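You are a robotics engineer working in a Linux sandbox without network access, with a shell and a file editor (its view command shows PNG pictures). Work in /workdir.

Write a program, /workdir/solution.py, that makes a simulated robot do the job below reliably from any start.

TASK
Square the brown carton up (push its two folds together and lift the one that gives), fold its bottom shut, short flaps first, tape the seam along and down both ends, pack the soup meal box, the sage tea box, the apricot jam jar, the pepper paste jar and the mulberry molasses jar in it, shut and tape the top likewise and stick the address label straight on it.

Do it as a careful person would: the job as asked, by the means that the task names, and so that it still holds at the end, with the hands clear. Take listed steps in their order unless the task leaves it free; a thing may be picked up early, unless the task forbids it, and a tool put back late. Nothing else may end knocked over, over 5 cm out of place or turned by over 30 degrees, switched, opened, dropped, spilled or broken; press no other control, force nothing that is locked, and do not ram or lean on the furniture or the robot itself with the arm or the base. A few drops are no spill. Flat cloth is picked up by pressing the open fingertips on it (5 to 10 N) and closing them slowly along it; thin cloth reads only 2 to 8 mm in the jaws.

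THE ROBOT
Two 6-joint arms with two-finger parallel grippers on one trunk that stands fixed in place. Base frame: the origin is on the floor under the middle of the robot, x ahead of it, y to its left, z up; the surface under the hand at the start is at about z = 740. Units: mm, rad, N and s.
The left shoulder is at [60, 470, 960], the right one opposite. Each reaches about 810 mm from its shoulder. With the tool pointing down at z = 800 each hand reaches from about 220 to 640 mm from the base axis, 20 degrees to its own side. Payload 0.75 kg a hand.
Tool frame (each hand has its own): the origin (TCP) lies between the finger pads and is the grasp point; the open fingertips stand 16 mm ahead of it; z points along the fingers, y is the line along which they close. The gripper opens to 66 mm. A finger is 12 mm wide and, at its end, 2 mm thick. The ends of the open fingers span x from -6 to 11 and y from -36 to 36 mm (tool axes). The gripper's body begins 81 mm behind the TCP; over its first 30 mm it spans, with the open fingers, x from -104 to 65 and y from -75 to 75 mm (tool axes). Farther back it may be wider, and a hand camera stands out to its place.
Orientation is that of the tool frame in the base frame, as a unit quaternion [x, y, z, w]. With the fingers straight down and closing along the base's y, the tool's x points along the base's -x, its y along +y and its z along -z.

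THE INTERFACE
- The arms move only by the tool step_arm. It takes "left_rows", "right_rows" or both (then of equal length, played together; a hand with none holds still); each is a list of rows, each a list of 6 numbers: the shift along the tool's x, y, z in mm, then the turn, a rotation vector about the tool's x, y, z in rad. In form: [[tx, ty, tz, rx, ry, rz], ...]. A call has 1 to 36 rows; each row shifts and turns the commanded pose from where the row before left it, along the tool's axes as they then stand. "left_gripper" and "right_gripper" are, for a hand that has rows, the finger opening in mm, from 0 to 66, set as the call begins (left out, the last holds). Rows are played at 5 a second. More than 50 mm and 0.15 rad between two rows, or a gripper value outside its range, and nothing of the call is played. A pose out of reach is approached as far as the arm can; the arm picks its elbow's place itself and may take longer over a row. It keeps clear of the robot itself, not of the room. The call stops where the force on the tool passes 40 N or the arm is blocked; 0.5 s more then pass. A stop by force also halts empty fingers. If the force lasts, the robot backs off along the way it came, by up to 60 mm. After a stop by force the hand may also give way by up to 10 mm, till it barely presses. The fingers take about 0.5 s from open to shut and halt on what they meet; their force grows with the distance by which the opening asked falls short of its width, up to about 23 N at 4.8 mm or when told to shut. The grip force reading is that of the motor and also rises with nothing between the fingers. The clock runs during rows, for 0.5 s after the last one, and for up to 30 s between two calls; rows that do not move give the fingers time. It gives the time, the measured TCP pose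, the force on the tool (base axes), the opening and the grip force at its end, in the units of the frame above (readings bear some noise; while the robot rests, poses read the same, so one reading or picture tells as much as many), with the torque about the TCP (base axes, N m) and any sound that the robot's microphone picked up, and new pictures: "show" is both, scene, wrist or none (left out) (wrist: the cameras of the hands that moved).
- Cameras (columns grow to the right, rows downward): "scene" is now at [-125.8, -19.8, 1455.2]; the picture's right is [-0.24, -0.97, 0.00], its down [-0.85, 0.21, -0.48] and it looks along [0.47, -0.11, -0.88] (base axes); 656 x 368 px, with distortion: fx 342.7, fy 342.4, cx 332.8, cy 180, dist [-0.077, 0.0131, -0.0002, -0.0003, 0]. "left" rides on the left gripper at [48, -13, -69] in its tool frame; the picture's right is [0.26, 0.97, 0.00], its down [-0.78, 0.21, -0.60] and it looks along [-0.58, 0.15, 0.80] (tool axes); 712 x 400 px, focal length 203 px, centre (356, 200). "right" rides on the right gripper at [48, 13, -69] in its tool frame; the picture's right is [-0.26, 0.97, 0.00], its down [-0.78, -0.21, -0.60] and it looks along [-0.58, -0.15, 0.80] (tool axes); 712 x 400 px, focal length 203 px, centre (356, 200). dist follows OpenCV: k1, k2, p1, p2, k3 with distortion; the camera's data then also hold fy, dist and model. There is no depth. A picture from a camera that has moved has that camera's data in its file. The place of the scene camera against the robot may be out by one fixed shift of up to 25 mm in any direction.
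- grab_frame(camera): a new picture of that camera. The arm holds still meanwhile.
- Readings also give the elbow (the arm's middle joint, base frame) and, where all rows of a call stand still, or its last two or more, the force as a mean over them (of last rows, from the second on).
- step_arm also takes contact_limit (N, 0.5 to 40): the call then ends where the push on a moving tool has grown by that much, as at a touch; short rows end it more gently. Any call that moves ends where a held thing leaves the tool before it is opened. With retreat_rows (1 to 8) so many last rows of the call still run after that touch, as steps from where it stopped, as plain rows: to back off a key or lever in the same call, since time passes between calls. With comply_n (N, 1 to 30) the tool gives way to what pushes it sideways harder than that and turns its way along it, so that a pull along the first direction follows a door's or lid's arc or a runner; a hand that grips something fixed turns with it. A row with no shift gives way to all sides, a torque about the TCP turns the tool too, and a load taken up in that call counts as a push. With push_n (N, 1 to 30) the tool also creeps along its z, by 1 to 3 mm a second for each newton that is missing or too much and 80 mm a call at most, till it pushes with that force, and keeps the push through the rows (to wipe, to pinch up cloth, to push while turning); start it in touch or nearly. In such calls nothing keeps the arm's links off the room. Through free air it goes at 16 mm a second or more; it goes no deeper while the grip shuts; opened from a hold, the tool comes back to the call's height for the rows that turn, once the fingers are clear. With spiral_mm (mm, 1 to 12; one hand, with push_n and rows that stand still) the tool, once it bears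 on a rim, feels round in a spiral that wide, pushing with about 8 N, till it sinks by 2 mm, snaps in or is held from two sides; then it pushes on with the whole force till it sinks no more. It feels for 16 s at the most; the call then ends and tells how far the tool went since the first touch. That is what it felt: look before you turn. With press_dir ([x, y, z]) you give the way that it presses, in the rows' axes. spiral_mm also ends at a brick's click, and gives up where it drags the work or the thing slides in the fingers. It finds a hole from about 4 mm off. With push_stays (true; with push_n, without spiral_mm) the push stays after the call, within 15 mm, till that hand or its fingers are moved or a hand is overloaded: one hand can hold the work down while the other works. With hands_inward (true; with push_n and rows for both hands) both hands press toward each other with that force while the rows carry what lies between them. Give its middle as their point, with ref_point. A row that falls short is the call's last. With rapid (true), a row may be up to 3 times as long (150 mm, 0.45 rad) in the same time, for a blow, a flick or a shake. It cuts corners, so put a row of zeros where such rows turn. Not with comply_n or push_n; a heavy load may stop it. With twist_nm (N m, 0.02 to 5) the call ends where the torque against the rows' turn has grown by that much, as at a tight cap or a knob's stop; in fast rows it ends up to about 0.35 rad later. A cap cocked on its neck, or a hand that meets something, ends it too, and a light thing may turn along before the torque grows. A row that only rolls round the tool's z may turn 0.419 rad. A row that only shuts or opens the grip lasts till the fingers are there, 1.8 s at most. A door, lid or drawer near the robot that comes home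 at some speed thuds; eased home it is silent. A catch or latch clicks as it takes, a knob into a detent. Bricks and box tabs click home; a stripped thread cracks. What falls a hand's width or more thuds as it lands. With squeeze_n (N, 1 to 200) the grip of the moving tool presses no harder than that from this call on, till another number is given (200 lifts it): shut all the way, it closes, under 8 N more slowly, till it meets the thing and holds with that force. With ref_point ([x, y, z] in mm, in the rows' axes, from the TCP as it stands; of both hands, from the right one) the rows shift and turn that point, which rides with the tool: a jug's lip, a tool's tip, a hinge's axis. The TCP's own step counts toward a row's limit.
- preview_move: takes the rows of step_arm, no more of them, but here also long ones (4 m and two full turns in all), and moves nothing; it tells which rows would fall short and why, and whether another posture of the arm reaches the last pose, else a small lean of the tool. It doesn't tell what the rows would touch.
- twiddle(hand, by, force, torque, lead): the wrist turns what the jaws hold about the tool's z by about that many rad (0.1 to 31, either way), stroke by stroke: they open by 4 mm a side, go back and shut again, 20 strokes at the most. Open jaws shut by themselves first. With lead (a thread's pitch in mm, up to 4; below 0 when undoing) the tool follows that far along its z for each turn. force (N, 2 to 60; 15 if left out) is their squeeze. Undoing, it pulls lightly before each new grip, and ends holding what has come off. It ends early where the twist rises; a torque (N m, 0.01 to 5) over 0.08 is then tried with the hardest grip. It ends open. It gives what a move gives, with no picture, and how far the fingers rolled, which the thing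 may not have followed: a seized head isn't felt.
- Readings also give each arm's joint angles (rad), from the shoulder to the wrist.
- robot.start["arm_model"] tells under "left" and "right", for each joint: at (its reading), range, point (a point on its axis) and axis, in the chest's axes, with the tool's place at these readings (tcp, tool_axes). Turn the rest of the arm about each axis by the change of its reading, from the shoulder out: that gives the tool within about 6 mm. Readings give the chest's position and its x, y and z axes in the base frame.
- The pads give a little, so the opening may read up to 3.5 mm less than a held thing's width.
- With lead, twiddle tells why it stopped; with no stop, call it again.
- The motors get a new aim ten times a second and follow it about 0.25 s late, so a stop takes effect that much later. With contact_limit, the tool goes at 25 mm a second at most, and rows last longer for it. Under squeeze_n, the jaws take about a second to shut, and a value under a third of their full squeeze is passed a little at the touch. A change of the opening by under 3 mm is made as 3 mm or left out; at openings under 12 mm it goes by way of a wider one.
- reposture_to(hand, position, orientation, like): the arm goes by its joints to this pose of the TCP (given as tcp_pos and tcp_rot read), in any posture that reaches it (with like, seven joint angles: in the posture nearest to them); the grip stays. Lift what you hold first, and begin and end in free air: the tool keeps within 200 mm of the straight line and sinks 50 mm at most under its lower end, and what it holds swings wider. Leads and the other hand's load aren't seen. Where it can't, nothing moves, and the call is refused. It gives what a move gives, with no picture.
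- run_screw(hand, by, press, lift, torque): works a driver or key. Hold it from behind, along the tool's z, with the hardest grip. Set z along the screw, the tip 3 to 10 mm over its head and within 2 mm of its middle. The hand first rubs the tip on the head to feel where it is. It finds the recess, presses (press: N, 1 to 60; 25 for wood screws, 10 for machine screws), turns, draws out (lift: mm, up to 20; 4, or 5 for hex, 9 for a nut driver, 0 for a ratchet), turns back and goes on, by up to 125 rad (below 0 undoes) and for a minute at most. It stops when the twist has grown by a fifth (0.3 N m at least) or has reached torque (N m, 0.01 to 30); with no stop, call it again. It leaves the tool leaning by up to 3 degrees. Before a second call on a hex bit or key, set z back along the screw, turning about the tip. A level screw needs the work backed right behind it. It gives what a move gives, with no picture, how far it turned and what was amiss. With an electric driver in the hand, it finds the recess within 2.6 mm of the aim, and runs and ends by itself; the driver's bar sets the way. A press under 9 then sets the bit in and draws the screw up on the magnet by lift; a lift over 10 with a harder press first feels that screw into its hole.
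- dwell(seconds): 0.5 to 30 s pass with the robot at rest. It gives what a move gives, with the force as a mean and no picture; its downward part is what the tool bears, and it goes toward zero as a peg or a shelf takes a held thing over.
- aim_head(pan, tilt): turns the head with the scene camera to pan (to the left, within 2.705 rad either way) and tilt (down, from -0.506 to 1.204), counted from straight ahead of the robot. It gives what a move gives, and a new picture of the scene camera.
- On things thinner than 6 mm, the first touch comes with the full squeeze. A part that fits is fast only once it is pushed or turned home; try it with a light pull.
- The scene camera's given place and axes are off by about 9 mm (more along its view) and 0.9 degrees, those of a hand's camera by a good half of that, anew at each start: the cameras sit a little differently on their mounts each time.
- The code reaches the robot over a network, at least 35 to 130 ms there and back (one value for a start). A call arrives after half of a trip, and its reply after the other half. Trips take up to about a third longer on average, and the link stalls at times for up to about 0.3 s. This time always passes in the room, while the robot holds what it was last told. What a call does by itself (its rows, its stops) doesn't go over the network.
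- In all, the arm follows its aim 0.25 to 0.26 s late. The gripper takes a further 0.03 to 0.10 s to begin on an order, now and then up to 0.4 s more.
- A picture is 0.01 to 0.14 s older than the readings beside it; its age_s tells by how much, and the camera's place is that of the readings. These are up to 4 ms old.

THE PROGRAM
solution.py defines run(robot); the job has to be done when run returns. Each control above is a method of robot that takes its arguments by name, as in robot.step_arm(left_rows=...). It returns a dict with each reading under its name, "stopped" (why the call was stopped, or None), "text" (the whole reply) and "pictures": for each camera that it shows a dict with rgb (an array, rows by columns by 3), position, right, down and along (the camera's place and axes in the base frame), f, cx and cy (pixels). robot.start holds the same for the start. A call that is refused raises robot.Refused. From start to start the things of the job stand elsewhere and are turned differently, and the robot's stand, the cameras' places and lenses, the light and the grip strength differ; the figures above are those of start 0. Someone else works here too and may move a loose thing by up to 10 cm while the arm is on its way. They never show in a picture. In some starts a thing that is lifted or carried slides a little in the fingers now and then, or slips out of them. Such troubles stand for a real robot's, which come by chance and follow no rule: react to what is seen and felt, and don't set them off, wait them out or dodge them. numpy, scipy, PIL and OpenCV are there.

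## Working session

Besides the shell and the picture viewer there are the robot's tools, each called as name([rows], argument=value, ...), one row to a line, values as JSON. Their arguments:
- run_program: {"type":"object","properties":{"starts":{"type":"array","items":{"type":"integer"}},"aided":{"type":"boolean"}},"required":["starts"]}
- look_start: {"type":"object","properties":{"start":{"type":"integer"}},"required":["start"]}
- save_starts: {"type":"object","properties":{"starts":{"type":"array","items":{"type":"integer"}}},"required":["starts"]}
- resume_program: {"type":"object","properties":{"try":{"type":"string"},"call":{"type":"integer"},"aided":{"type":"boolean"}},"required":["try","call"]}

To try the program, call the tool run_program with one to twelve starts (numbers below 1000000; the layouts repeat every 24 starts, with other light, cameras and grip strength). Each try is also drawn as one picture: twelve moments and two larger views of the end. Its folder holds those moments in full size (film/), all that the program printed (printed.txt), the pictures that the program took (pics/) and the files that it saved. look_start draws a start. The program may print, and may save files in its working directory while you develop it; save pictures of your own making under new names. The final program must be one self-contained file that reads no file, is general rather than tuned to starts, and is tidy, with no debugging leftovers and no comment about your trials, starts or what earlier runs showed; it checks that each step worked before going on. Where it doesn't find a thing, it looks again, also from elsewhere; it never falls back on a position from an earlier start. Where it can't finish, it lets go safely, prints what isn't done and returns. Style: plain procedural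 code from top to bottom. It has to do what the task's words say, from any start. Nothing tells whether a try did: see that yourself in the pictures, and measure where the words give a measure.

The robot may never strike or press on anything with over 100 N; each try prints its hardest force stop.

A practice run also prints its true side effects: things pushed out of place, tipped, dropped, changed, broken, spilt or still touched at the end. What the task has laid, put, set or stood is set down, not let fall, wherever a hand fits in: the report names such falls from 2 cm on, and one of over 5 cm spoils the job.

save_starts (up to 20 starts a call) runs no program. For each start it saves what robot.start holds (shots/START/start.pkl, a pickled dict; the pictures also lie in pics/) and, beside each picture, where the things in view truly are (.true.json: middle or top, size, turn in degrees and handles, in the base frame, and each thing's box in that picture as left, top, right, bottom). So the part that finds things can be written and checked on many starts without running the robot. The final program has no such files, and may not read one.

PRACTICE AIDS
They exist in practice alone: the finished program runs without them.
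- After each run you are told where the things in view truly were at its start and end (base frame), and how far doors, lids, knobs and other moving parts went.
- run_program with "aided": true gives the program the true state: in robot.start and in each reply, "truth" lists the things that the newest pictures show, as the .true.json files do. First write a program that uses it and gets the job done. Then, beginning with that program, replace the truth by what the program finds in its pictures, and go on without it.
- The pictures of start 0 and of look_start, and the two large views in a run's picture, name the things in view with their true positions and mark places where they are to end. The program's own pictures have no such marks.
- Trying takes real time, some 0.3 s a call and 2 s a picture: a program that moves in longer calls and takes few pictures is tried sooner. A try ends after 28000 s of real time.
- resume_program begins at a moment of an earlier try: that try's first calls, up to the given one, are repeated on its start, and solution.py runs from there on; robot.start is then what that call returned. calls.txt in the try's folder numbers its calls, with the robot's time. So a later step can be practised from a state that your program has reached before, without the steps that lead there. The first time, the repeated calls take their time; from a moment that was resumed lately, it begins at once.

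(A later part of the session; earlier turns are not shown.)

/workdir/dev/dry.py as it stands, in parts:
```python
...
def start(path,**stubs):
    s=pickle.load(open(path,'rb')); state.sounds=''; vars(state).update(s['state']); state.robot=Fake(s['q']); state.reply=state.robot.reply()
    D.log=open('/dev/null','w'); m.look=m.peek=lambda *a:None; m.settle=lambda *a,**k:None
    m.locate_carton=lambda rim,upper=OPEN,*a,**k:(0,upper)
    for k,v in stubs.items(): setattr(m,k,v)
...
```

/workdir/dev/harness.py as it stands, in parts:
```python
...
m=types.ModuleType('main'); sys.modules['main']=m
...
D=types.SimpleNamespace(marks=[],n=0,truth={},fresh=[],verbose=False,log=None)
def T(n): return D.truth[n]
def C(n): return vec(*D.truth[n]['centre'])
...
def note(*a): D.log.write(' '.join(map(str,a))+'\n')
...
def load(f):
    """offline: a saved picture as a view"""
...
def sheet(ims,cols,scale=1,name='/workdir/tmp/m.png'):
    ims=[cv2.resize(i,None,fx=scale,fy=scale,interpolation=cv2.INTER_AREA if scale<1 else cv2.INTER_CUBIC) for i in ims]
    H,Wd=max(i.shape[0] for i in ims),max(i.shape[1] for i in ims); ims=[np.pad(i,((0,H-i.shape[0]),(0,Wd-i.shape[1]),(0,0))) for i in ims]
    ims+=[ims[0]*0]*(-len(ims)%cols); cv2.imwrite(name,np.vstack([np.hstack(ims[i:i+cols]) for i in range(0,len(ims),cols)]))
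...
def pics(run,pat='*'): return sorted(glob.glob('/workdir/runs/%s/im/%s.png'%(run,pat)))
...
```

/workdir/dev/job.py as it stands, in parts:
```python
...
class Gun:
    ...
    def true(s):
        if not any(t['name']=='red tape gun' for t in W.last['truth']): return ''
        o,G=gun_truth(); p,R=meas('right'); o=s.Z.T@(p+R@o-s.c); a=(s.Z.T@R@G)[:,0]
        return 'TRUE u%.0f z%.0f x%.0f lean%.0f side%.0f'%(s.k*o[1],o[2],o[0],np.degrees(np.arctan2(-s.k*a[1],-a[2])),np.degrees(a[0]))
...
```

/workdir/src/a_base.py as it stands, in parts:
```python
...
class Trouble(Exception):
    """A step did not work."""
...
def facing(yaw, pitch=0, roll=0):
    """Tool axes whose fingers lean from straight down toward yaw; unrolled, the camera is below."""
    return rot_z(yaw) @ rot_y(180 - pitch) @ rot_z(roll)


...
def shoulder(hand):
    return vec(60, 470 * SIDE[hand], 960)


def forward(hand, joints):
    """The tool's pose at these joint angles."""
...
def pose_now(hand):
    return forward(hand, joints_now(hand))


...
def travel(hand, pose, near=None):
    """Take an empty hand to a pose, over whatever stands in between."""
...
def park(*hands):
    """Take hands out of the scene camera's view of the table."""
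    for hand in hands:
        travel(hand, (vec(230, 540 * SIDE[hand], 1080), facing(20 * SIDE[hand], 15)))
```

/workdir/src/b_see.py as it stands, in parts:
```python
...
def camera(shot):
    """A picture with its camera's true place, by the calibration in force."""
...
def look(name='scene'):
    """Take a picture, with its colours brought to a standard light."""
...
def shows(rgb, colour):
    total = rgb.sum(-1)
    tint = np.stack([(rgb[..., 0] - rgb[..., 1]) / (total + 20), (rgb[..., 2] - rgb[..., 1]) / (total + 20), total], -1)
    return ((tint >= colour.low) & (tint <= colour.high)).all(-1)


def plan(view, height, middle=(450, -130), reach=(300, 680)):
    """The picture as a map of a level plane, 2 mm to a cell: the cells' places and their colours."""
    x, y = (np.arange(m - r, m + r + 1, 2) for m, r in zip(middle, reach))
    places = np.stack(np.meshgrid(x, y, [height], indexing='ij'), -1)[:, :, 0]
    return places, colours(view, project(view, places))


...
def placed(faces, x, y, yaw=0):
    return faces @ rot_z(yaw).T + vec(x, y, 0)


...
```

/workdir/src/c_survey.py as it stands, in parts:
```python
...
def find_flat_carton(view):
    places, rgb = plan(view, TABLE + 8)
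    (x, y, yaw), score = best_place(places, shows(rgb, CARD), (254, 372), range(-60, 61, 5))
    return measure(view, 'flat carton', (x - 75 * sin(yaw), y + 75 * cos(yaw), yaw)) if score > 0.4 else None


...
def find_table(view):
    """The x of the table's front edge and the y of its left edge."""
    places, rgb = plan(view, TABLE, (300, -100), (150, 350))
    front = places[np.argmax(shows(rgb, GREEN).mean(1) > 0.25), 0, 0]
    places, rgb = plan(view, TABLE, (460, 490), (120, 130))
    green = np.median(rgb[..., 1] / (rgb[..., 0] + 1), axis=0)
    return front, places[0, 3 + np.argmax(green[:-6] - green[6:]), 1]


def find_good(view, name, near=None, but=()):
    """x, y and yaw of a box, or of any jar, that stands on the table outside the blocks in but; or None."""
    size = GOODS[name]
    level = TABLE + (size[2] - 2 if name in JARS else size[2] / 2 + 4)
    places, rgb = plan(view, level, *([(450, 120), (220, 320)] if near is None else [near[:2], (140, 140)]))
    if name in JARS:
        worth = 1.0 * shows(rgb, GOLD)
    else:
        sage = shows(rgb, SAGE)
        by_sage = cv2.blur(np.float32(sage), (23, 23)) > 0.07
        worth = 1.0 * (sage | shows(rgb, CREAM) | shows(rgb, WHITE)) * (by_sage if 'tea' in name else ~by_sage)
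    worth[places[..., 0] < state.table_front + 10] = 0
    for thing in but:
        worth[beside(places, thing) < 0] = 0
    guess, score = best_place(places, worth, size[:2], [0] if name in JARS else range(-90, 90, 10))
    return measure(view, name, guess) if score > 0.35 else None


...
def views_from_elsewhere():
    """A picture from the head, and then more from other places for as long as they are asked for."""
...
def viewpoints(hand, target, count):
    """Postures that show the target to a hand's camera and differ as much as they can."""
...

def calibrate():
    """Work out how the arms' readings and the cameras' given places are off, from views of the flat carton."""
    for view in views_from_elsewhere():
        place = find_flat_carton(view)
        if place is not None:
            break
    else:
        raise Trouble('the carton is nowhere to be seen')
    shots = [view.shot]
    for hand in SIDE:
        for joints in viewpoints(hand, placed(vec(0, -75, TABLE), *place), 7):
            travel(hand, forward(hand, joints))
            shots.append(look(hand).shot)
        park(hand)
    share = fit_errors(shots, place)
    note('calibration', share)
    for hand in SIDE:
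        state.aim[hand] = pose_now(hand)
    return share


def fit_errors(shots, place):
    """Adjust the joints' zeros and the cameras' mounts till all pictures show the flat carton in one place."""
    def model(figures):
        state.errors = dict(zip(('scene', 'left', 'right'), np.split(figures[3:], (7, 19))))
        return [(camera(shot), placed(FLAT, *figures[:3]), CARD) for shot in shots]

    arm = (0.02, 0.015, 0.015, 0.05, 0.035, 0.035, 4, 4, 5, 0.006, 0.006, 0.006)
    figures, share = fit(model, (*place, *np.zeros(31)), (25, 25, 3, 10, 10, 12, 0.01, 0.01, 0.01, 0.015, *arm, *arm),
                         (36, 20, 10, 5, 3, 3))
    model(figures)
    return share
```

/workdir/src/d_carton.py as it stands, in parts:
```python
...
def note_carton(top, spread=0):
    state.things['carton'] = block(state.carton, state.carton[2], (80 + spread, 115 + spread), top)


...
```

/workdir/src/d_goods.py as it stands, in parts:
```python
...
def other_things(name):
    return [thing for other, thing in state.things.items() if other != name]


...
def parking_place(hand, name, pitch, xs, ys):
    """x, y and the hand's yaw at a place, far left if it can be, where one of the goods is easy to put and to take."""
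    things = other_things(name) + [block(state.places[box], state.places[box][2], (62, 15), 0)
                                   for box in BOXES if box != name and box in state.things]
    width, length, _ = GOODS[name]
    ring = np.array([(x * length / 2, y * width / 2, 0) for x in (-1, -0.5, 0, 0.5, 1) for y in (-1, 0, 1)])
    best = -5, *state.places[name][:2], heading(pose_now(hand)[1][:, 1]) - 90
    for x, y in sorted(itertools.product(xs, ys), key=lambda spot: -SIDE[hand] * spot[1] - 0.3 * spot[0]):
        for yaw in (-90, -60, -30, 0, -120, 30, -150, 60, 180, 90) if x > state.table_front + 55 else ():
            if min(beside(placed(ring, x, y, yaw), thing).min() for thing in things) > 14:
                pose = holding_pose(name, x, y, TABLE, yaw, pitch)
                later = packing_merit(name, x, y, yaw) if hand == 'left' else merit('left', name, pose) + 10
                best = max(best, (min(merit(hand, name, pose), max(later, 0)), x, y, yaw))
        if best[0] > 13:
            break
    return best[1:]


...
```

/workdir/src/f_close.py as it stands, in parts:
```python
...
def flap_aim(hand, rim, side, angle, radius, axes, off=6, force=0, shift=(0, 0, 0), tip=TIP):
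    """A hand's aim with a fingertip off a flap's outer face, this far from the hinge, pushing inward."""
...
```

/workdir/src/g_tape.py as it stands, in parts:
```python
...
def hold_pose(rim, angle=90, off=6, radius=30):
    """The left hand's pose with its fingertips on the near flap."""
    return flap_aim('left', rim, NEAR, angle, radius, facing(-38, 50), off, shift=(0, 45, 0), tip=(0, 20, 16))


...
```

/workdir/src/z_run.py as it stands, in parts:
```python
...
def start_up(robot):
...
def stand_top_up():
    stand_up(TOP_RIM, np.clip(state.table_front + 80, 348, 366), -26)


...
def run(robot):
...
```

```bash
cd /workdir && python3 - <<'E'
def sub(p,a,b):
    s=open(p).read(); assert a in s,(p,a); open(p,'w').write(s.replace(a,b))
sub('src/c_survey.py','''    places, rgb = plan(view, TABLE, (300, -100), (150, 350))
''','''    places, rgb = plan(view, TABLE - 25, (300, -100), (150, 350))  # the head sees the top's front face too
''')
sub('src/c_survey.py','state.table_front + 10] = 0','state.table_front - 5] = 0')
sub('src/d_goods.py','state.table_front + 55','state.table_front + 40')
sub('src/z_run.py','np.clip(state.table_front + 80, 348, 366)','np.clip(state.table_front + 90, 348, 366)')
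E
cat > tmp/t4.py <<'E'
import sys,glob; sys.path.insert(0,'/workdir/dev')
from harness import *
D.log=open('/dev/null','w')
for r in sorted(glob.glob('/workdir/runs/14[125]_*')):
    r=r.split('/')[-1]
    s=pickle.load(open(sorted(glob.glob('/workdir/runs/%s/st/*.pkl'%r))[2],'rb'))['state']
    out=[]
    for f in pics(r)[:18]:
        v=load(f); state.errors=s['errors']; v=camera(v.shot)
        if v.shot.name=='scene': sc=find_table(v); continue
        places,rgb=plan(v,TABLE,(280,-200),(110,250))
        g=shows(rgb,GREEN)
        for y0 in range(0,250,50):
            a=g[:,y0:y0+50].mean(1); k=np.argmax(a>0.5)
            if a.max()>0.5 and k>0 and rgb[max(k-6,0),y0:y0+50].min()>0 and v.position[0]>places[k,0,0] and abs(places[k,0,0]-s['table_front']-15)<25: out.append(places[k,0,0])
    print(r,'old',s['table_front'],'new',sc[0],'hand',np.percentile(out,[25,50,75]),len(out))
E
python3 tmp/t4.py
cat > tmp/d8.py <<'E'
import sys,glob; sys.path.insert(0,'/workdir/dev')
from dry import *
def at(P,x,y,yaw=0,**k):
    start(P,**k); state.carton=vec(x,y,yaw); note_carton(BOTTOM_RIM+77)
R='/workdir/runs/145_start26/st/'
for x in (398,410):
  start(R+'0143.pkl',opening=lambda h:3); run((stand_up,BOTTOM_RIM,x,-198))
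  for y,yaw in ((-190,0),(-205,4),(-180,-4)):
    print('---',x,y,yaw)
    at(R+'0155.pkl',x,y,yaw); run((fold_shut,BOTTOM_RIM),turn_over)
    at(R+'0193.pkl',x,y,yaw,measure_gun=lambda *a:None); state.gun=vec(-3,3,17); state.seam_ahead=0; travel('right',GUN_UP); run((tape_seam,BOTTOM_RIM))
E
python3 tmp/d8.py | cut -c1-400 | sed 's/clear [^|]*//g'
```

```text
141_start6 old 246 new 258 hand [262.  262.  264.5] 24
141_start7 old 218 new 228 hand [213.5 214.  216. ] 40
141_start8 old 246 new 260 hand [266. 266. 267.] 7
141_start9 old 248 new 260 hand [262. 264. 266.] 37
142_start10 old 248 new 260 hand [262.  265.  267.5] 10
142_start11 old 214 new 226 hand [212. 214. 220.] 9
142_start24 old 218 new 228 hand [214. 216. 218.] 55
142_start25 old 220 new 230 hand [212. 214. 216.] 36
142_start26 old 288 new 302 hand [306. 308. 308.] 36
142_start9 old 246 new 258 hand [262. 264. 266.] 36
145_start26 old 288 new 302 hand [306. 308. 308.] 36
145_start27 old 246 new 258 hand [258. 260. 262.] 25
145_start28 old 222 new 234 hand [214. 216. 216.] 43
145_start29 old 242 new 254 hand [258. 260. 260.] 23
9 calls stand_up right reach 553 room 0.52 
--- 398 -190 0
37 calls fold_shut left reach 576 room 0.46 | fold_shut right reach 584 room 0.43 | turn_over left reach 486 room 0.33 | turn_over right reach 387 room 0.50 
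38 calls travel right reach 507 room 0.51 | tape_seam left reach 582 room 0.28 | tape_seam right reach 599 room 0.37 
--- 398 -205 4
37 calls fold_shut left reach 596 room 0.38 | fold_shut right reach 591 room 0.34 | turn_over left reach 486 room 0.33 | turn_over right reach 387 room 0.55 
38 calls travel right reach 507 room 0.51 | tape_seam left reach 600 room 0.14 | tape_seam right reach 585 room 0.34 
--- 398 -180 -4
37 calls fold_shut left reach 561 room 0.51 | fold_shut right reach 574 room 0.51 | turn_over left reach 486 room 0.33 | turn_over right reach 387 room 0.44 
38 calls travel right reach 507 room 0.51 | tape_seam left reach 569 room 0.35 | tape_seam right reach 602 room 0.35 
9 calls stand_up right reach 562 room 0.52 
--- 410 -190 0
38 calls fold_shut left reach 579 room 0.44 | fold_shut right reach 586 room 0.46 | turn_over left reach 486 room 0.33 | turn_over right reach 387 room 0.53 
38 calls travel right reach 507 room 0.51 | tape_seam left reach 586 room 0.25 | tape_seam right reach 602 room 0.34 
--- 410 -205 4
38 calls fold_shut left reach 599 room 0.36 | fold_shut right reach 594 room 0.36 | turn_over left reach 486 room 0.33 | turn_over right reach 387 room 0.56 
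38 calls travel right reach 507 room 0.51 | tape_seam left reach 604 room 0.09 | tape_seam right reach 591 room 0.33 
--- 410 -180 -4
37 calls fold_shut left reach 565 room 0.49 | fold_shut right reach 576 room 0.54 | turn_over left reach 486 room 0.33 | turn_over right reach 387 room 0.47 
38 calls travel right reach 507 room 0.51 | tape_seam left reach 574 room 0.33 | tape_seam right reach 602 room 0.37 
```

```bash
cd /workdir && python3 - <<'E'
def sub(p,a,b):
    s=open(p).read(); assert a in s,(p,a); open(p,'w').write(s.replace(a,b))
sub('src/g_tape.py','''    return flap_aim('left', rim, NEAR, angle, radius, facing(-38, 50), off, shift=(0, 45, 0), tip=(0, 20, 16))''',
'''    left = np.clip(np.linalg.norm(state.carton[:2] - shoulder('left')[:2]) - 695, 45, 75)
    return flap_aim('left', rim, NEAR, angle, radius, facing(-38, 50), off, shift=(0, left, 0), tip=(0, 20, 16))''')
s=open('src/c_survey.py').read()
old=s[s.index('def calibrate'):s.index('def fit_errors')]
s=s.replace(old,'''def calibrate():
    """Work out how the arms' readings and the cameras' given places are off, from views of the flat carton."""
    for view in views_from_elsewhere():
        place = find_flat_carton(view)
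        if place is None:
            continue
        shots = [view.shot]
        for hand in SIDE:
            for joints in viewpoints(hand, placed(vec(0, -75, TABLE), *place), 7):
                travel(hand, forward(hand, joints))
                shots.append(look(hand).shot)
            park(hand)
        if fit_errors(shots, place):
            state.aim = {hand: pose_now(hand) for hand in SIDE}
            return
    raise Trouble('the flat carton is nowhere to be seen')


''')
s=s.replace('''    """Adjust the joints' zeros and the cameras' mounts till all pictures show the flat carton in one place."""''',
'''    """Adjust the joints' zeros and the cameras' mounts till all pictures show the flat carton in one place; tells if they do."""''')
s=s.replace('''    model(figures)
    return share
''','''    note('calibration', share)
    model(figures * (share > 0.6))
    return share > 0.6
''')
open('src/c_survey.py','w').write(s)
E
python3 tmp/d8.py | cut -c1-400 | sed 's/clear [^|]*//g' | grep -E 'tape_seam|FAIL'
```

```text
38 calls travel right reach 507 room 0.51 | tape_seam left reach 581 room 0.29 | tape_seam right reach 599 room 0.37 
38 calls travel right reach 507 room 0.51 | tape_seam left reach 587 room 0.25 | tape_seam right reach 585 room 0.34 
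38 calls travel right reach 507 room 0.51 | tape_seam left reach 569 room 0.35 | tape_seam right reach 602 room 0.35 
38 calls travel right reach 507 room 0.51 | tape_seam left reach 580 room 0.29 | tape_seam right reach 602 room 0.34 
38 calls travel right reach 507 room 0.51 | tape_seam left reach 586 room 0.25 | tape_seam right reach 591 room 0.33 
38 calls travel right reach 507 room 0.51 | tape_seam left reach 574 room 0.33 | tape_seam right reach 602 room 0.37 
```

run_program(starts=[26,50,30,31,32], aided=true)

```text
start 26: the program ran to its end; ended at 1253 s after 600 calls; force stops 0; side effects: none; picture: runs/146_start26/film.png
truly, at the start (base frame, mm): brown carton middle [462.0, -178.0, 742.0], turned -61.0 degrees; soup meal box middle [467.0, 75.0, 754.0], turned 82.0 degrees; brown carton inside top [423.0, -200.0, 818.0], turned -61.0 degrees; sage tea box middle [364.0, 56.0, 753.0], turned 161.0 degrees; apricot jam jar middle [447.0, 167.0, 770.0], turned -81.0 degrees; pepper paste jar middle [564.0, 270.0, 770.0], turned 8.0 degrees; mulberry molasses jar middle [408.0, 289.0, 770.0], turned -156.0 degrees; address label middle [646.0, 110.0, 815.0], turned -62.0 degrees; label feeder middle [669.0, 122.0, 777.0], turned -62.0 degrees; brown carton left bottom flap middle [371.0, -189.0, 748.0], turned to 0.0 degrees (shut 90.0, open 0.0); brown carton left wall middle [445.0, -147.0, 748.0], turned to 2.0 degrees (shut 90.0, open 0.0); brown carton front bottom flap middle [385.0, -221.0, 742.0], turned to 0.0 degrees (shut 90.0, open 0.0); brown carton left top flap middle [519.0, -106.0, 748.0], turned to 0.0 degrees (shut 90.0, open 0.0); brown carton front top flap middle [540.0, -135.0, 742.0], turned to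 0.0 degrees (shut 90.0, open 0.0); brown carton back bottom flap middle [458.0, -352.0, 751.0], turned to 0.0 degrees (shut 90.0, open 0.0)
truly, at the end (base frame, mm): brown carton middle [451.0, -148.0, 792.0], turned -90.0 degrees; address label middle [403.0, -143.0, 845.0], turned 179.0 degrees; brown carton right top flap middle [374.0, -222.0, 839.0], turned to 90.0 degrees (shut 90.0, open 0.0); brown carton right wall middle [374.0, -260.0, 792.0], turned to 89.8 degrees (shut 90.0, open 0.0); red tape gun middle [522.0, -508.0, 769.0], turned 8.0 degrees
truly, parts that move: brown carton left bottom flap turns from 90 (shut) to 0 (open) degrees: 0 at the start, 0 to 109.6 on the way, 89.7 at the end; brown carton left wall turns from 90 (shut) to 0 (open) degrees: 2 at the start, 2 to 135.1 on the way, 89.8 at the end; brown carton front bottom flap turns from 90 (shut) to 0 (open) degrees: 0 at the start, 0 to 90.3 on the way, 90 at the end; brown carton left top flap turns from 90 (shut) to 0 (open) degrees: 0 at the start, -106.8 to 109.8 on the way, 90 at the end; brown carton front top flap turns from 90 (shut) to 0 (open) degrees: 0 at the start, -98 to 90.3 on the way, 90.3 at the end; brown carton back bottom flap turns from 90 (shut) to 0 (open) degrees: 0 at the start, -16.1 to 90.3 on the way, 90.1 at the end; brown carton back top flap turns from 90 (shut) to 0 (open) degrees: 0 at the start, -96 to 90.3 on the way, 90.3 at the end; brown carton back wall turns from 90 (shut) to 0 (open) degrees: 178 at the start, 45 to 178 on the way, 90.2 at the end
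#166 fold_short_flaps.both l[ 351 -110  942] F[-1  3  2] w35 r[ 358 -272  939] F[0 0 1] w36 STOP stopped in row 4 (left hand): the held thing left the tool; the comman
#447 fold_short_flaps.both l[ 329 -100  863] F[-1  3  2] w26 r[ 328 -267  860] F[ 1 -1  0] w25 STOP stopped in row 4 (left hand): the held thing left the tool; the comman
get_ready 3 calibrate 49 survey 50 clear_goods 101 square_up 144 stand_bottom_up 156 fold_shut 194 tape 255 turn_over 273 stand_top_up 285 spread_flaps 307 pack 326 pack 359 pack 378 pack 397 pack 417 push_carton 424 fold_shut 473 tape 534 stick_label 597

start 50: the program ran to its end; ended at 129 s after 96 calls; force stops 0; side effects: none; picture: runs/146_start50/film.png
truly, at the start (base frame, mm): soup meal box middle [467.0, 75.0, 754.0], turned 82.0 degrees; brown carton inside top [423.0, -200.0, 818.0], turned -61.0 degrees; sage tea box middle [364.0, 56.0, 753.0], turned 161.0 degrees; apricot jam jar middle [447.0, 167.0, 770.0], turned -81.0 degrees; pepper paste jar middle [564.0, 270.0, 770.0], turned 8.0 degrees; mulberry molasses jar middle [408.0, 289.0, 770.0], turned -156.0 degrees; address label middle [646.0, 110.0, 815.0], turned -62.0 degrees; brown carton left bottom flap middle [371.0, -189.0, 748.0], turned to 0.0 degrees (shut 90.0, open 0.0); brown carton front bottom flap middle [385.0, -221.0, 742.0], turned to 0.0 degrees (shut 90.0, open 0.0); brown carton left wall middle [445.0, -147.0, 748.0], turned to 2.0 degrees (shut 90.0, open 0.0); brown carton left top flap middle [519.0, -106.0, 748.0], turned to 0.0 degrees (shut 90.0, open 0.0); brown carton back bottom flap middle [458.0, -352.0, 751.0], turned to 0.0 degrees (shut 90.0, open 0.0); brown carton front top flap middle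 [540.0, -135.0, 742.0], turned to 0.0 degrees (shut 90.0, open 0.0); brown carton back wall middle [535.0, -309.0, 751.0], turned to 178.0 degrees (shut 90.0, open 0.0); brown carton back top flap middle [613.0, -266.0, 751.0], turned to 0.0 degrees (shut 90.0, open 0.0); red tape gun middle [514.0, -506.0, 769.0], turned 10.0 degrees
truly, at the end (base frame, mm): brown carton middle [462.0, -178.0, 742.0], turned -61.0 degrees; soup meal box middle [467.0, 75.0, 754.0], turned 82.0 degrees; brown carton inside top [423.0, -200.0, 818.0], turned -61.0 degrees; sage tea box middle [364.0, 56.0, 753.0], turned 161.0 degrees; apricot jam jar middle [583.0, 427.0, 770.0], turned -35.0 degrees; pepper paste jar middle [564.0, 270.0, 770.0], turned 8.0 degrees; mulberry molasses jar middle [408.0, 289.0, 770.0], turned -156.0 degrees; address label middle [646.0, 110.0, 815.0], turned -62.0 degrees; red tape gun middle [514.0, -506.0, 769.0], turned 10.0 degrees; brown carton back bottom flap middle [458.0, -352.0, 751.0], turned to 0.0 degrees (shut 90.0, open 0.0); brown carton right bottom flap middle [478.0, -381.0, 744.0], turned to -0.0 degrees (shut 90.0, open 0.0)
truly, parts that move: brown carton left bottom flap turns from 90 (shut) to 0 (open) degrees: 0 at the start, 0 to 0 on the way, 0 at the end; brown carton front bottom flap turns from 90 (shut) to 0 (open) degrees: 0 at the start, 0 to 0 on the way, 0 at the end; brown carton left wall turns from 90 (shut) to 0 (open) degrees: 2 at the start, 2 to 2 on the way, 2 at the end; brown carton left top flap turns from 90 (shut) to 0 (open) degrees: 0 at the start, 0 to 0 on the way, 0 at the end; brown carton back bottom flap turns from 90 (shut) to 0 (open) degrees: 0 at the start, 0 to 0 on the way, 0 at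 the end; brown carton front top flap turns from 90 (shut) to 0 (open) degrees: 0 at the start, 0 to 0 on the way, 0 at the end; brown carton back wall turns from 90 (shut) to 0 (open) degrees: 178 at the start, 178 to 178 on the way, 178 at the end; brown carton back top flap turns from 90 (shut) to 0 (open) degrees: 0 at the start, 0 to 0 on the way, 0 at the end
FAILED clear_goods Trouble('the soup meal box cannot be picked up') [('clear_goods', 194), ('shift_any', 171), ('shift_good', 154), ('pick_up', 104)]
get_ready 3 calibrate 48 survey 49 failed 95

start 30: the program ran to its end; ended at 1258 s after 639 calls; force stops 0; side effects: none; picture: runs/146_start30/film.png
truly, at the start (base frame, mm): brown carton middle [434.0, -204.0, 742.0], turned -111.0 degrees; soup meal box middle [491.0, 7.0, 754.0], turned -147.0 degrees; brown carton inside top [392.0, -188.0, 818.0], turned -111.0 degrees; sage tea box middle [461.0, 212.0, 753.0], turned 90.0 degrees; apricot jam jar middle [376.0, 9.0, 770.0], turned -19.0 degrees; pepper paste jar middle [391.0, 120.0, 770.0], turned 26.0 degrees; mulberry molasses jar middle [316.0, 215.0, 770.0], turned 142.0 degrees; address label middle [614.0, 46.0, 815.0], turned -69.0 degrees; brown carton left bottom flap middle [367.0, -140.0, 748.0], turned to 0.0 degrees (shut 90.0, open 0.0); brown carton front bottom flap middle [351.0, -172.0, 742.0], turned to 0.0 degrees (shut 90.0, open 0.0); brown carton left wall middle [446.0, -171.0, 748.0], turned to 2.0 degrees (shut 90.0, open 0.0); brown carton back bottom flap middle [297.0, -311.0, 751.0], turned to 0.0 degrees (shut 90.0, open 0.0); label feeder middle [638.0, 55.0, 777.0], turned -69.0 degrees; brown carton back wall middle [379.0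, -344.0, 751.0], turned to 178.0 degrees (shut 90.0, open 0.0); brown carton left top flap middle [525.0, -202.0, 748.0], turned to 0.0 degrees (shut 90.0, open 0.0); brown carton front top flap middle [516.0, -236.0, 742.0], turned to 0.0 degrees (shut 90.0, open 0.0)
truly, at the end (base frame, mm): brown carton middle [427.0, -144.0, 792.0], turned -90.0 degrees; address label middle [382.0, -137.0, 845.0], turned 177.0 degrees; red tape gun middle [473.0, -557.0, 769.0], turned 10.0 degrees; brown carton right top flap middle [350.0, -218.0, 839.0], turned to 90.0 degrees (shut 90.0, open 0.0); brown carton right wall middle [349.0, -256.0, 792.0], turned to 89.9 degrees (shut 90.0, open 0.0)
truly, parts that move: brown carton left bottom flap turns from 90 (shut) to 0 (open) degrees: 0 at the start, 0 to 106.8 on the way, 89.7 at the end; brown carton front bottom flap turns from 90 (shut) to 0 (open) degrees: 0 at the start, 0 to 90.3 on the way, 90 at the end; brown carton left wall turns from 90 (shut) to 0 (open) degrees: 2 at the start, 2 to 135.1 on the way, 89.9 at the end; brown carton back bottom flap turns from 90 (shut) to 0 (open) degrees: 0 at the start, -16.4 to 90.3 on the way, 90 at the end; brown carton back wall turns from 90 (shut) to 0 (open) degrees: 178 at the start, 45 to 178 on the way, 90.1 at the end; brown carton left top flap turns from 90 (shut) to 0 (open) degrees: 0 at the start, -102.9 to 109.3 on the way, 90 at the end; brown carton front top flap turns from 90 (shut) to 0 (open) degrees: 0 at the start, -100.1 to 90.3 on the way, 90.3 at the end; brown carton back top flap turns from 90 (shut) to 0 (open) degrees: 0 at the start, -96.9 to 90.3 on the way, 90.3 at the end
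#214 fold_short_flaps.both l[ 316 -110  934] F[-2  3  0] w25 r[ 319 -276  936] F[-2 -1  0] w28 STOP stopped in row 4 (left hand): the held thing left the tool; the comman
get_ready 3 calibrate 48 survey 49 clear_goods 132 square_up 190 stand_bottom_up 202 fold_shut 240 tape 304 turn_over 322 stand_top_up 334 spread_flaps 356 pack 375 pack 398 pack 417 pack 439 pack 459 push_carton 466 fold_shut 514 tape 575 stick_label 636

start 31: the program ran to its end; ended at 1304 s after 662 calls; force stops 0; side effects: none; picture: runs/146_start31/film.png
truly, at the start (base frame, mm): brown carton middle [405.0, -257.0, 742.0], turned -93.0 degrees; soup meal box middle [417.0, 26.0, 754.0], turned -80.0 degrees; brown carton inside top [361.0, -255.0, 818.0], turned -93.0 degrees; sage tea box middle [335.0, 161.0, 753.0], turned -154.0 degrees; apricot jam jar middle [384.0, -52.0, 770.0], turned 5.0 degrees; pepper paste jar middle [283.0, 47.0, 770.0], turned -65.0 degrees; mulberry molasses jar middle [481.0, 150.0, 770.0], turned 138.0 degrees; address label middle [530.0, -17.0, 815.0], turned -97.0 degrees; label feeder middle [556.0, -20.0, 777.0], turned -97.0 degrees; brown carton left bottom flap middle [322.0, -218.0, 748.0], turned to 0.0 degrees (shut 90.0, open 0.0); brown carton left wall middle [407.0, -222.0, 748.0], turned to 2.0 degrees (shut 90.0, open 0.0); brown carton front bottom flap middle [317.0, -253.0, 742.0], turned to 0.0 degrees (shut 90.0, open 0.0); brown carton left top flap middle [492.0, -226.0, 748.0], turned to 0.0 degrees (shut 90.0, open 0.0); brown carton front top flap middle [494.0, -262.0, 742.0], turned to 0.0 degrees (shut 90.0, open 0.0); brown carton back bottom flap middle [310.0, -403.0, 751.0], turned to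 0.0 degrees (shut 90.0, open 0.0); brown carton back wall middle [398.0, -407.0, 751.0], turned to 178.0 degrees (shut 90.0, open 0.0)
truly, at the end (base frame, mm): brown carton middle [423.0, -173.0, 792.0], turned -90.0 degrees; address label middle [376.0, -168.0, 845.0], turned 179.0 degrees; red tape gun middle [424.0, -607.0, 769.0], turned 8.0 degrees; brown carton right top flap middle [346.0, -247.0, 839.0], turned to 90.0 degrees (shut 90.0, open 0.0); brown carton right wall middle [346.0, -285.0, 792.0], turned to 89.4 degrees (shut 90.0, open 0.0); brown carton back top flap middle [308.0, -174.0, 843.0], turned to 90.3 degrees (shut 90.0, open 0.0)
truly, parts that move: brown carton left bottom flap turns from 90 (shut) to 0 (open) degrees: 0 at the start, 0 to 108.3 on the way, 89.7 at the end; brown carton left wall turns from 90 (shut) to 0 (open) degrees: 2 at the start, 2 to 135.1 on the way, 89.4 at the end; brown carton front bottom flap turns from 90 (shut) to 0 (open) degrees: 0 at the start, -0.1 to 90.3 on the way, 90 at the end; brown carton left top flap turns from 90 (shut) to 0 (open) degrees: 0 at the start, -104 to 107.4 on the way, 90 at the end; brown carton front top flap turns from 90 (shut) to 0 (open) degrees: 0 at the start, -99 to 90.3 on the way, 90.3 at the end; brown carton back bottom flap turns from 90 (shut) to 0 (open) degrees: 0 at the start, -17.4 to 90.3 on the way, 90 at the end; brown carton back wall turns from 90 (shut) to 0 (open) degrees: 178 at the start, 45 to 178 on the way, 90.6 at the end; brown carton back top flap turns from 90 (shut) to 0 (open) degrees: 0 at the start, -95.3 to 90.3 on the way, 90.3 at the end
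#266 fold_shut.bend_long_flaps r[ 393 -206  975] F[ 0 -1  2] w0 STOP stopped in row 11 (left hand): the held thing left the tool; the comma
#524 fold_short_flaps.both l[307 -96 861] F[-2  2  2] w26 r[ 307 -261  862] F[-1 -1  2] w25 STOP stopped in row 4 (right hand): the held thing left the tool; the comma
get_ready 3 calibrate 48 survey 51 clear_goods 154 square_up 233 stand_bottom_up 245 fold_shut 283 tape 344 turn_over 362 stand_top_up 374 spread_flaps 396 pack 415 pack 434 pack 455 pack 474 pack 494 push_carton 501 fold_shut 550 tape 611 stick_label 659

start 32: the program ran to its end; ended at 1218 s after 605 calls; force stops 0; side effects: none; picture: runs/146_start32/film.png
truly, at the start (base frame, mm): brown carton middle [360.0, -129.0, 742.0], turned -84.0 degrees; soup meal box middle [443.0, 84.0, 754.0], turned -20.0 degrees; brown carton inside top [316.0, -134.0, 818.0], turned -84.0 degrees; sage tea box middle [349.0, 209.0, 753.0], turned -149.0 degrees; apricot jam jar middle [327.0, 105.0, 770.0], turned 175.0 degrees; pepper paste jar middle [574.0, 201.0, 770.0], turned -75.0 degrees; mulberry molasses jar middle [446.0, 263.0, 770.0], turned 148.0 degrees; address label middle [551.0, 75.0, 815.0], turned -78.0 degrees; brown carton left wall middle [357.0, -94.0, 748.0], turned to 2.0 degrees (shut 90.0, open 0.0); brown carton left bottom flap middle [272.0, -103.0, 748.0], turned to 0.0 degrees (shut 90.0, open 0.0); brown carton front bottom flap middle [272.0, -138.0, 742.0], turned to 0.0 degrees (shut 90.0, open 0.0); brown carton left top flap middle [442.0, -86.0, 748.0], turned to 0.0 degrees (shut 90.0, open 0.0); brown carton front top flap middle [449.0, -121.0, 742.0], turned to 0.0 degrees (shut 90.0, open 0.0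); brown carton back wall middle [375.0, -279.0, 751.0], turned to 178.0 degrees (shut 90.0, open 0.0); brown carton back bottom flap middle [287.0, -287.0, 751.0], turned to 0.0 degrees (shut 90.0, open 0.0); brown carton back top flap middle [463.0, -270.0, 751.0], turned to 0.0 degrees (shut 90.0, open 0.0)
truly, at the end (base frame, mm): brown carton middle [422.0, -168.0, 792.0], turned -88.0 degrees; address label middle [374.0, -167.0, 845.0], turned -177.0 degrees; brown carton right top flap middle [348.0, -246.0, 839.0], turned to 90.0 degrees (shut 90.0, open 0.0); brown carton right wall middle [350.0, -284.0, 792.0], turned to 89.7 degrees (shut 90.0, open 0.0); red tape gun middle [468.0, -508.0, 769.0], turned 9.0 degrees; brown carton back top flap middle [307.0, -174.0, 843.0], turned to 90.3 degrees (shut 90.0, open 0.0)
truly, parts that move: brown carton left wall turns from 90 (shut) to 0 (open) degrees: 2 at the start, 2 to 135.1 on the way, 89.7 at the end; brown carton left bottom flap turns from 90 (shut) to 0 (open) degrees: 0 at the start, 0 to 110 on the way, 89.7 at the end; brown carton front bottom flap turns from 90 (shut) to 0 (open) degrees: 0 at the start, 0 to 90.3 on the way, 90 at the end; brown carton left top flap turns from 90 (shut) to 0 (open) degrees: 0 at the start, -105.6 to 109.8 on the way, 90 at the end; brown carton front top flap turns from 90 (shut) to 0 (open) degrees: 0 at the start, -100.1 to 90.3 on the way, 90.3 at the end; brown carton back wall turns from 90 (shut) to 0 (open) degrees: 178 at the start, 45 to 178 on the way, 90.3 at the end; brown carton back bottom flap turns from 90 (shut) to 0 (open) degrees: 0 at the start, -16.5 to 90.3 on the way, 90 at the end; brown carton back top flap turns from 90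 (shut) to 0 (open) degrees: 0 at the start, -98 to 90.3 on the way, 90.3 at the end
#200 fold_short_flaps.both l[ 311 -112  936] F[0 1 2] w25 r[ 317 -278  935] F[-1 -2  3] w26 STOP stopped in row 4 (right hand): the held thing left the tool; the comma
get_ready 3 calibrate 48 survey 49 clear_goods 135 square_up 176 stand_bottom_up 188 fold_shut 226 tape 288 turn_over 306 stand_top_up 318 spread_flaps 340 pack 359 pack 379 pack 400 pack 419 pack 441 push_carton 448 fold_shut 495 tape 556 stick_label 603
```

```bash
cd /workdir && grep -v '^      lag' runs/146_start50/log.txt | sed -n '/== survey/,$p' | cut -c1-150; ls runs/146_start50/im | grep png | tail -12 | tr '\n' ' '; grep -h review runs/146_*/log.txt | grep -v '^#'
```

```text
== survey: call 49
#50 travel.swing l[437 158 891] F[-6  4 -1] w66
#51 pick_up.look
#52 pick_up.look lW2
#53 shift_good.pick_up l[439 164 835] F[ 1 -1  2] w66
#54 shift_good.pick_up l[440 163 828] F[ 1 -2  2] w66
#55 shift_good.pick_up l[441 163 790] F[ 1 -1  2] w66
#56 pick_up.set_grip l[441 163 790] F[ 0 -1  6] w51
#57 shift_good.carry l[581 425 864] F[-10   0  -2] w51
#58 shift_good.set_down l[578 425 814] F[1 1 0] w51
#59 shift_good.set_down l[578 425 803] F[-2 -1  0] w51
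#60 shift_good.set_down l[579 425 790] F[-5  0  7] w51
#61 set_down.set_grip l[579 425 786] F[ 2 -1  2] w62
#62 shift_good.set_down l[581 424 862] F[ 0  0 -4] w62
#63 travel.swing l[ 230  539 1081] F[ 2 -1  3] w62
#64 review_goods.look 
#65 travel.swing l[455  65 864] F[-8  9 -1] w62
#66 pick_up.set_grip l[456  64 865] F[-4  3  1] w66
#67 pick_up.look
#68 pick_up.look C[462, -178, 742] y-61 t0 bW178 lW2
#69 travel.swing l[ 229  540 1080] F[2 0 3] w66
#70 travel.swing r[ 229 -540 1081] F[ 1 -2  3] w66
#71 views_from_elsewhere.look C[462, -178, 742] y-61 t0
#72 travel.swing l[456  65 865] F[-9  9  0] w66
#73 pick_up.look
#74 pick_up.look C[462, -178, 742] y-61 t0 bW178 lW2
#75 travel.swing l[ 229  538 1081] F[ 2 -1  3] w66
#76 travel.swing r[ 230 -540 1080] F[-2  4 -4] w66
#77 views_from_elsewhere.look C[462, -178, 742] y-61 t0
#78 travel.swing l[456  66 864] F[-8  8  0] w66
#79 pick_up.look
#80 pick_up.look C[462, -178, 742] y-61 t0 bW178 lW2
#81 travel.swing l[ 229  539 1081] F[3 0 3] w66
#82 travel.swing r[ 229 -540 1081] F[ 1 -3  2] w66
#83 views_from_elsewhere.look C[462, -178, 742] y-61 t0
#84 travel.swing l[455  65 866] F[-8  8  0] w66
#85 pick_up.look
#86 pick_up.look C[462, -178, 742] y-61 t0 bW178 lW2
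#87 travel.swing l[ 229  540 1081] F[4 0 3] w66
#88 travel.swing r[ 230 -540 1080] F[-2  2 -4] w66
#89 views_from_elsewhere.look C[462, -178, 742] y-61 t0
#90 travel.swing l[456  65 865] F[-8  9  0] w66
#91 pick_up.look
#92 pick_up.look C[462, -178, 742] y-61 t0 bW178 lW2
#93 travel.swing l[ 229  539 1081] F[2 1 3] w66
#94 travel.swing r[ 229 -539 1081] F[ 1 -2  4] w66
#95 views_from_elsewhere.look C[462, -178, 742] y-61 t0
FAILED clear_goods Trouble('the soup meal box cannot be picked up') [('clear_goods', 194), ('shift_any', 171), ('shift_good', 154), ('pick_up', 104)]
== failed: call 95
#96 look C[462, -178, 742] y-61 t0
get_ready 3 calibrate 48 survey 49 failed 95
064s.png 068l.png 071s.png 074l.png 077s.png 080l.png 083s.png 086l.png 089s.png 092l.png 095s.png 096s.png 
```

```bash
cd /workdir && cat > tmp/t5.py <<'E'
import sys,glob; sys.path.insert(0,'/workdir/dev')
from harness import *
D.log=open('/dev/null','w')
f,name=sys.argv[1],[n for n in GOODS if sys.argv[2] in n][0]
v=load(f); state.table_front=200; was=vec(*state.things[name].middle[:2],state.things[name].yaw)
print(state.gains,was,C(name),T(name)['yaw'])
places,rgb=plan(v,TABLE+18,was[:2],(140,140))
mk=lambda c:np.uint8(np.dstack([255*shows(rgb,c)]*3))[::-1,::-1]
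im=np.uint8(np.clip(v.shot.rgb[:,:,::-1],0,255))
_b=m.best_place
def b(*a):
    r=_b(*a); print('best',r); return r
m.best_place=b
_f=m.fit
def ft(*a):
    r=_f(*a); print('fit',r); return r
m.fit=ft
print(find_good(v,name,was,other_things(name)))
big=lambda a:cv2.resize(a,None,fx=2,fy=2,interpolation=cv2.INTER_NEAREST)
row=np.hstack([big(a) for a in (np.uint8(np.clip(rgb[::-1,::-1,::-1],0,255)),mk(CREAM),mk(WHITE),mk(SAGE))])
sheet([im,row],1)
for p in ((70,70),(70,50),(70,90),(62,70),(78,70)):
    c=rgb[p]; t=c.sum(); print(p,c,np.round([(c[0]-c[1])/(t+20)*100,(c[2]-c[1])/(t+20)*100,t],1))
E
python3 tmp/t5.py runs/146_start50/im/068l.png soup
```

```text
{'scene': array([0.8, 0.9, 0.9], dtype=float32), 'left': array([0.7, 0.8, 0.9], dtype=float32), 'right': array([0.7, 0.8, 0.7], dtype=float32)} [456.9  66.9  78.7] [467.  75. 754.] 82.0
best (array([458.9,  74.9,  80. ]), np.float32(0.09112854))
None
(70, 70) [148.5 174.4 175.9] [ -5.    0.3 498.8]
(70, 50) [116.7 141.1 106. ] [ -6.4  -9.1 363.8]
(70, 90) [73.8 88.2 61.8] [ -5.9 -10.8 223.8]
(62, 70) [136.9 157.4 160.1] [ -4.3   0.6 454.4]
(78, 70) [127.2 145.7 149.6] [ -4.2   0.9 422.6]
```

View /workdir/tmp/m.png

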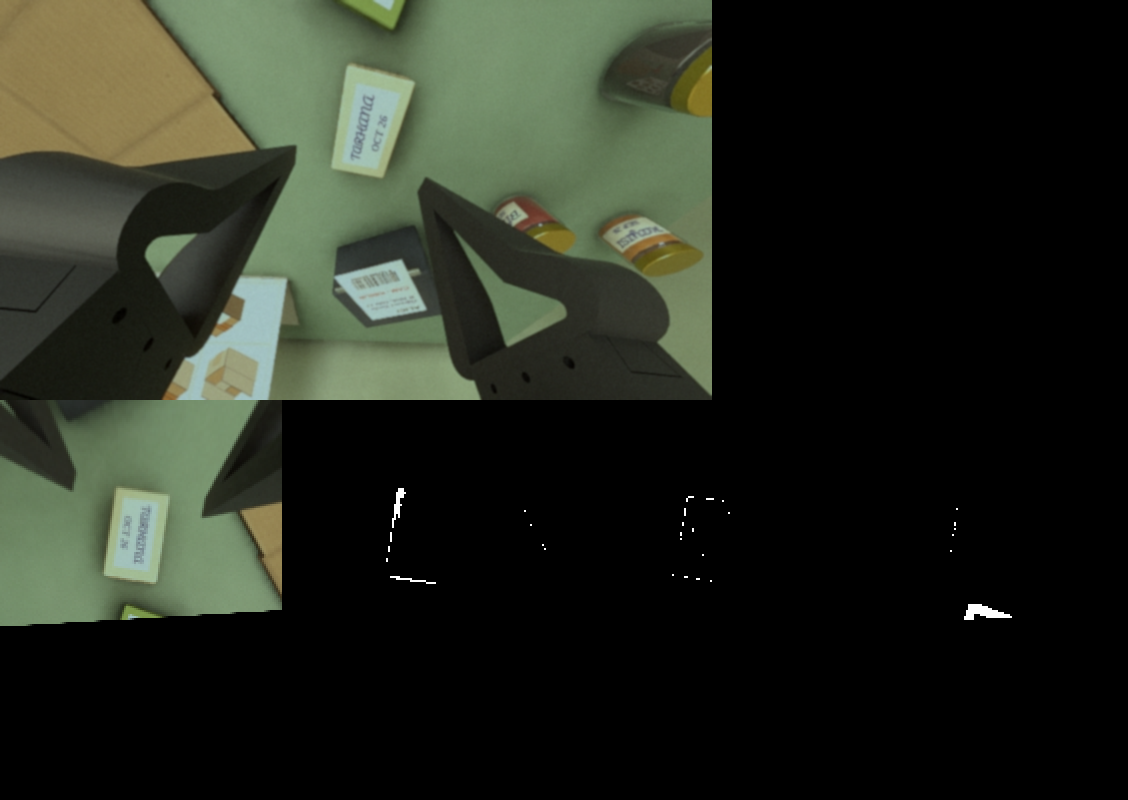

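save_starts(starts=[240,241,242,243,244,245,246,247,248,249,250,251,264,265,266,267,268,269,270,271])

```text
shots/240: start.pkl, pics/000_scene.true.json, pics/000_right.true.json, pics/000_left.true.json
shots/241: start.pkl, pics/000_scene.true.json, pics/000_right.true.json, pics/000_left.true.json
shots/242: start.pkl, pics/000_scene.true.json, pics/000_right.true.json, pics/000_left.true.json
shots/243: start.pkl, pics/000_scene.true.json, pics/000_right.true.json, pics/000_left.true.json
shots/244: start.pkl, pics/000_scene.true.json, pics/000_right.true.json, pics/000_left.true.json
shots/245: start.pkl, pics/000_scene.true.json, pics/000_right.true.json, pics/000_left.true.json
shots/246: start.pkl, pics/000_scene.true.json, pics/000_right.true.json, pics/000_left.true.json
shots/247: start.pkl, pics/000_scene.true.json, pics/000_right.true.json, pics/000_left.true.json
shots/248: start.pkl, pics/000_scene.true.json, pics/000_right.true.json, pics/000_left.true.json
shots/249: start.pkl, pics/000_scene.true.json, pics/000_right.true.json, pics/000_left.true.json
shots/250: start.pkl, pics/000_scene.true.json, pics/000_right.true.json, pics/000_left.true.json
shots/251: start.pkl, pics/000_scene.true.json, pics/000_right.true.json, pics/000_left.true.json
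shots/264: start.pkl, pics/000_scene.true.json, pics/000_right.true.json, pics/000_left.true.json
shots/265: start.pkl, pics/000_scene.true.json, pics/000_right.true.json, pics/000_left.true.json
shots/266: start.pkl, pics/000_scene.true.json, pics/000_right.true.json, pics/000_left.true.json
shots/267: start.pkl, pics/000_scene.true.json, pics/000_right.true.json, pics/000_left.true.json
shots/268: start.pkl, pics/000_scene.true.json, pics/000_right.true.json, pics/000_left.true.json
shots/269: start.pkl, pics/000_scene.true.json, pics/000_right.true.json, pics/000_left.true.json
shots/270: start.pkl, pics/000_scene.true.json, pics/000_right.true.json, pics/000_left.true.json
shots/271: start.pkl, pics/000_scene.true.json, pics/000_right.true.json, pics/000_left.true.json
```

save_starts(starts=[272,273,274,275,288,289,290,291,292,293,294,295,296,297,298,299,312,313,314,50])

```text
shots/272: start.pkl, pics/000_scene.true.json, pics/000_right.true.json, pics/000_left.true.json
shots/273: start.pkl, pics/000_scene.true.json, pics/000_right.true.json, pics/000_left.true.json
shots/274: start.pkl, pics/000_scene.true.json, pics/000_right.true.json, pics/000_left.true.json
shots/275: start.pkl, pics/000_scene.true.json, pics/000_right.true.json, pics/000_left.true.json
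shots/288: start.pkl, pics/000_scene.true.json, pics/000_right.true.json, pics/000_left.true.json
shots/289: start.pkl, pics/000_scene.true.json, pics/000_right.true.json, pics/000_left.true.json
shots/290: start.pkl, pics/000_scene.true.json, pics/000_right.true.json, pics/000_left.true.json
shots/291: start.pkl, pics/000_scene.true.json, pics/000_right.true.json, pics/000_left.true.json
shots/292: start.pkl, pics/000_scene.true.json, pics/000_right.true.json, pics/000_left.true.json
shots/293: start.pkl, pics/000_scene.true.json, pics/000_right.true.json, pics/000_left.true.json
shots/294: start.pkl, pics/000_scene.true.json, pics/000_right.true.json, pics/000_left.true.json
shots/295: start.pkl, pics/000_scene.true.json, pics/000_right.true.json, pics/000_left.true.json
shots/296: start.pkl, pics/000_scene.true.json, pics/000_right.true.json, pics/000_left.true.json
shots/297: start.pkl, pics/000_scene.true.json, pics/000_right.true.json, pics/000_left.true.json
shots/298: start.pkl, pics/000_scene.true.json, pics/000_right.true.json, pics/000_left.true.json
shots/299: start.pkl, pics/000_scene.true.json, pics/000_right.true.json, pics/000_left.true.json
shots/312: start.pkl, pics/000_scene.true.json, pics/000_right.true.json, pics/000_left.true.json
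shots/313: start.pkl, pics/000_scene.true.json, pics/000_right.true.json, pics/000_left.true.json
shots/314: start.pkl, pics/000_scene.true.json, pics/000_right.true.json, pics/000_left.true.json
shots/50: start.pkl, pics/000_scene.true.json, pics/000_right.true.json, pics/000_left.true.json
```

```bash
cd /workdir && python3 -c "
import json; j=json.load(open('shots/50/pics/000_left.true.json')); print(str(j)[:700])"; cat > dev/shots.py <<'E'
"""development only: saved starts as views"""
from harness import *
D.log=open('/dev/null','w')
def starts(): return sorted(int(d.split('/')[-1]) for d in glob.glob('/workdir/shots/*'))
def shot(n,name):
    st=pickle.load(open('/workdir/shots/%d/start.pkl'%n,'rb'))
    class R:
        start=st
        def grab_frame(s,camera): return dict(st,text='')
        def dwell(s,**k): return dict(st,text='')
    m.start_up(R()); v=look(name)
    j=json.load(open('/workdir/shots/%d/pics/000_%s.true.json'%(n,name))); j=j if isinstance(j,list) else j['things']
    return v,{t['name']:t for t in j}
def tint(c):
    t=c.sum(-1); return np.stack([(c[...,0]-c[...,1])/(t+20)*1000,(c[...,2]-c[...,1])/(t+20)*1000,t],-1)
E
cat > tmp/c1.py <<'E'
import sys; sys.path.insert(0,'/workdir/dev')
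from shots import *
ims=[]
for n in starts():
  for cam in ('left','scene'):
    v,t=shot(n,cam)
    if 'soup meal box' in t:
        places,rgb=plan(v,TABLE+28,t['soup meal box']['centre'][:2],(64,64))
        im=np.uint8(np.clip(rgb[::-1,::-1,::-1],0,255)).copy()
        mk=im*0; mk[shows(rgb,CREAM)[::-1,::-1]]=(0,255,255); mk[shows(rgb,WHITE)[::-1,::-1]]=255
        cv2.putText(im,str(n)+cam[0],(0,10),0,0.35,(0,0,255))
        ims.append(np.hstack([im,mk]))
sheet(ims,10,1.2)
E
python3 tmp/c1.py
```

```text
{'time_s': 0.0, 'things': [{'name': 'soup meal box', 'centre': [467.0, 75.0, 754.0], 'size': [52.0, 85.0, 28.0], 'yaw': 82.0, 'tilt': 0, 'foot_top_z': [740.0, 768.0], 'box': [0, 51, 28, 106]}, {'name': 'brown carton inside', 'top': [423.0, -200.0, 818.0], 'size': [208.0, 138.0], 'yaw': -61.0}, {'name': 'sage tea box', 'centre': [364.0, 56.0, 753.0], 'size': [50.0, 80.0, 26.0], 'yaw': 161.0, 'tilt': 0, 'foot_top_z': [740.0, 766.0]}, {'name': 'apricot jam jar', 'centre': [447.0, 167.0, 770.0], 'size': [52.0, 52.0, 61.0], 'yaw': -81.0, 'tilt': 0, 'foot_top_z': [740.0, 801.0], 'box': [0, 57, 67, 97]}, {'name': 'pepper paste jar', 'centre': [564.0, 270.0, 770.0], 'size': [52.0, 52.0, 61.0], 'yaw'
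```

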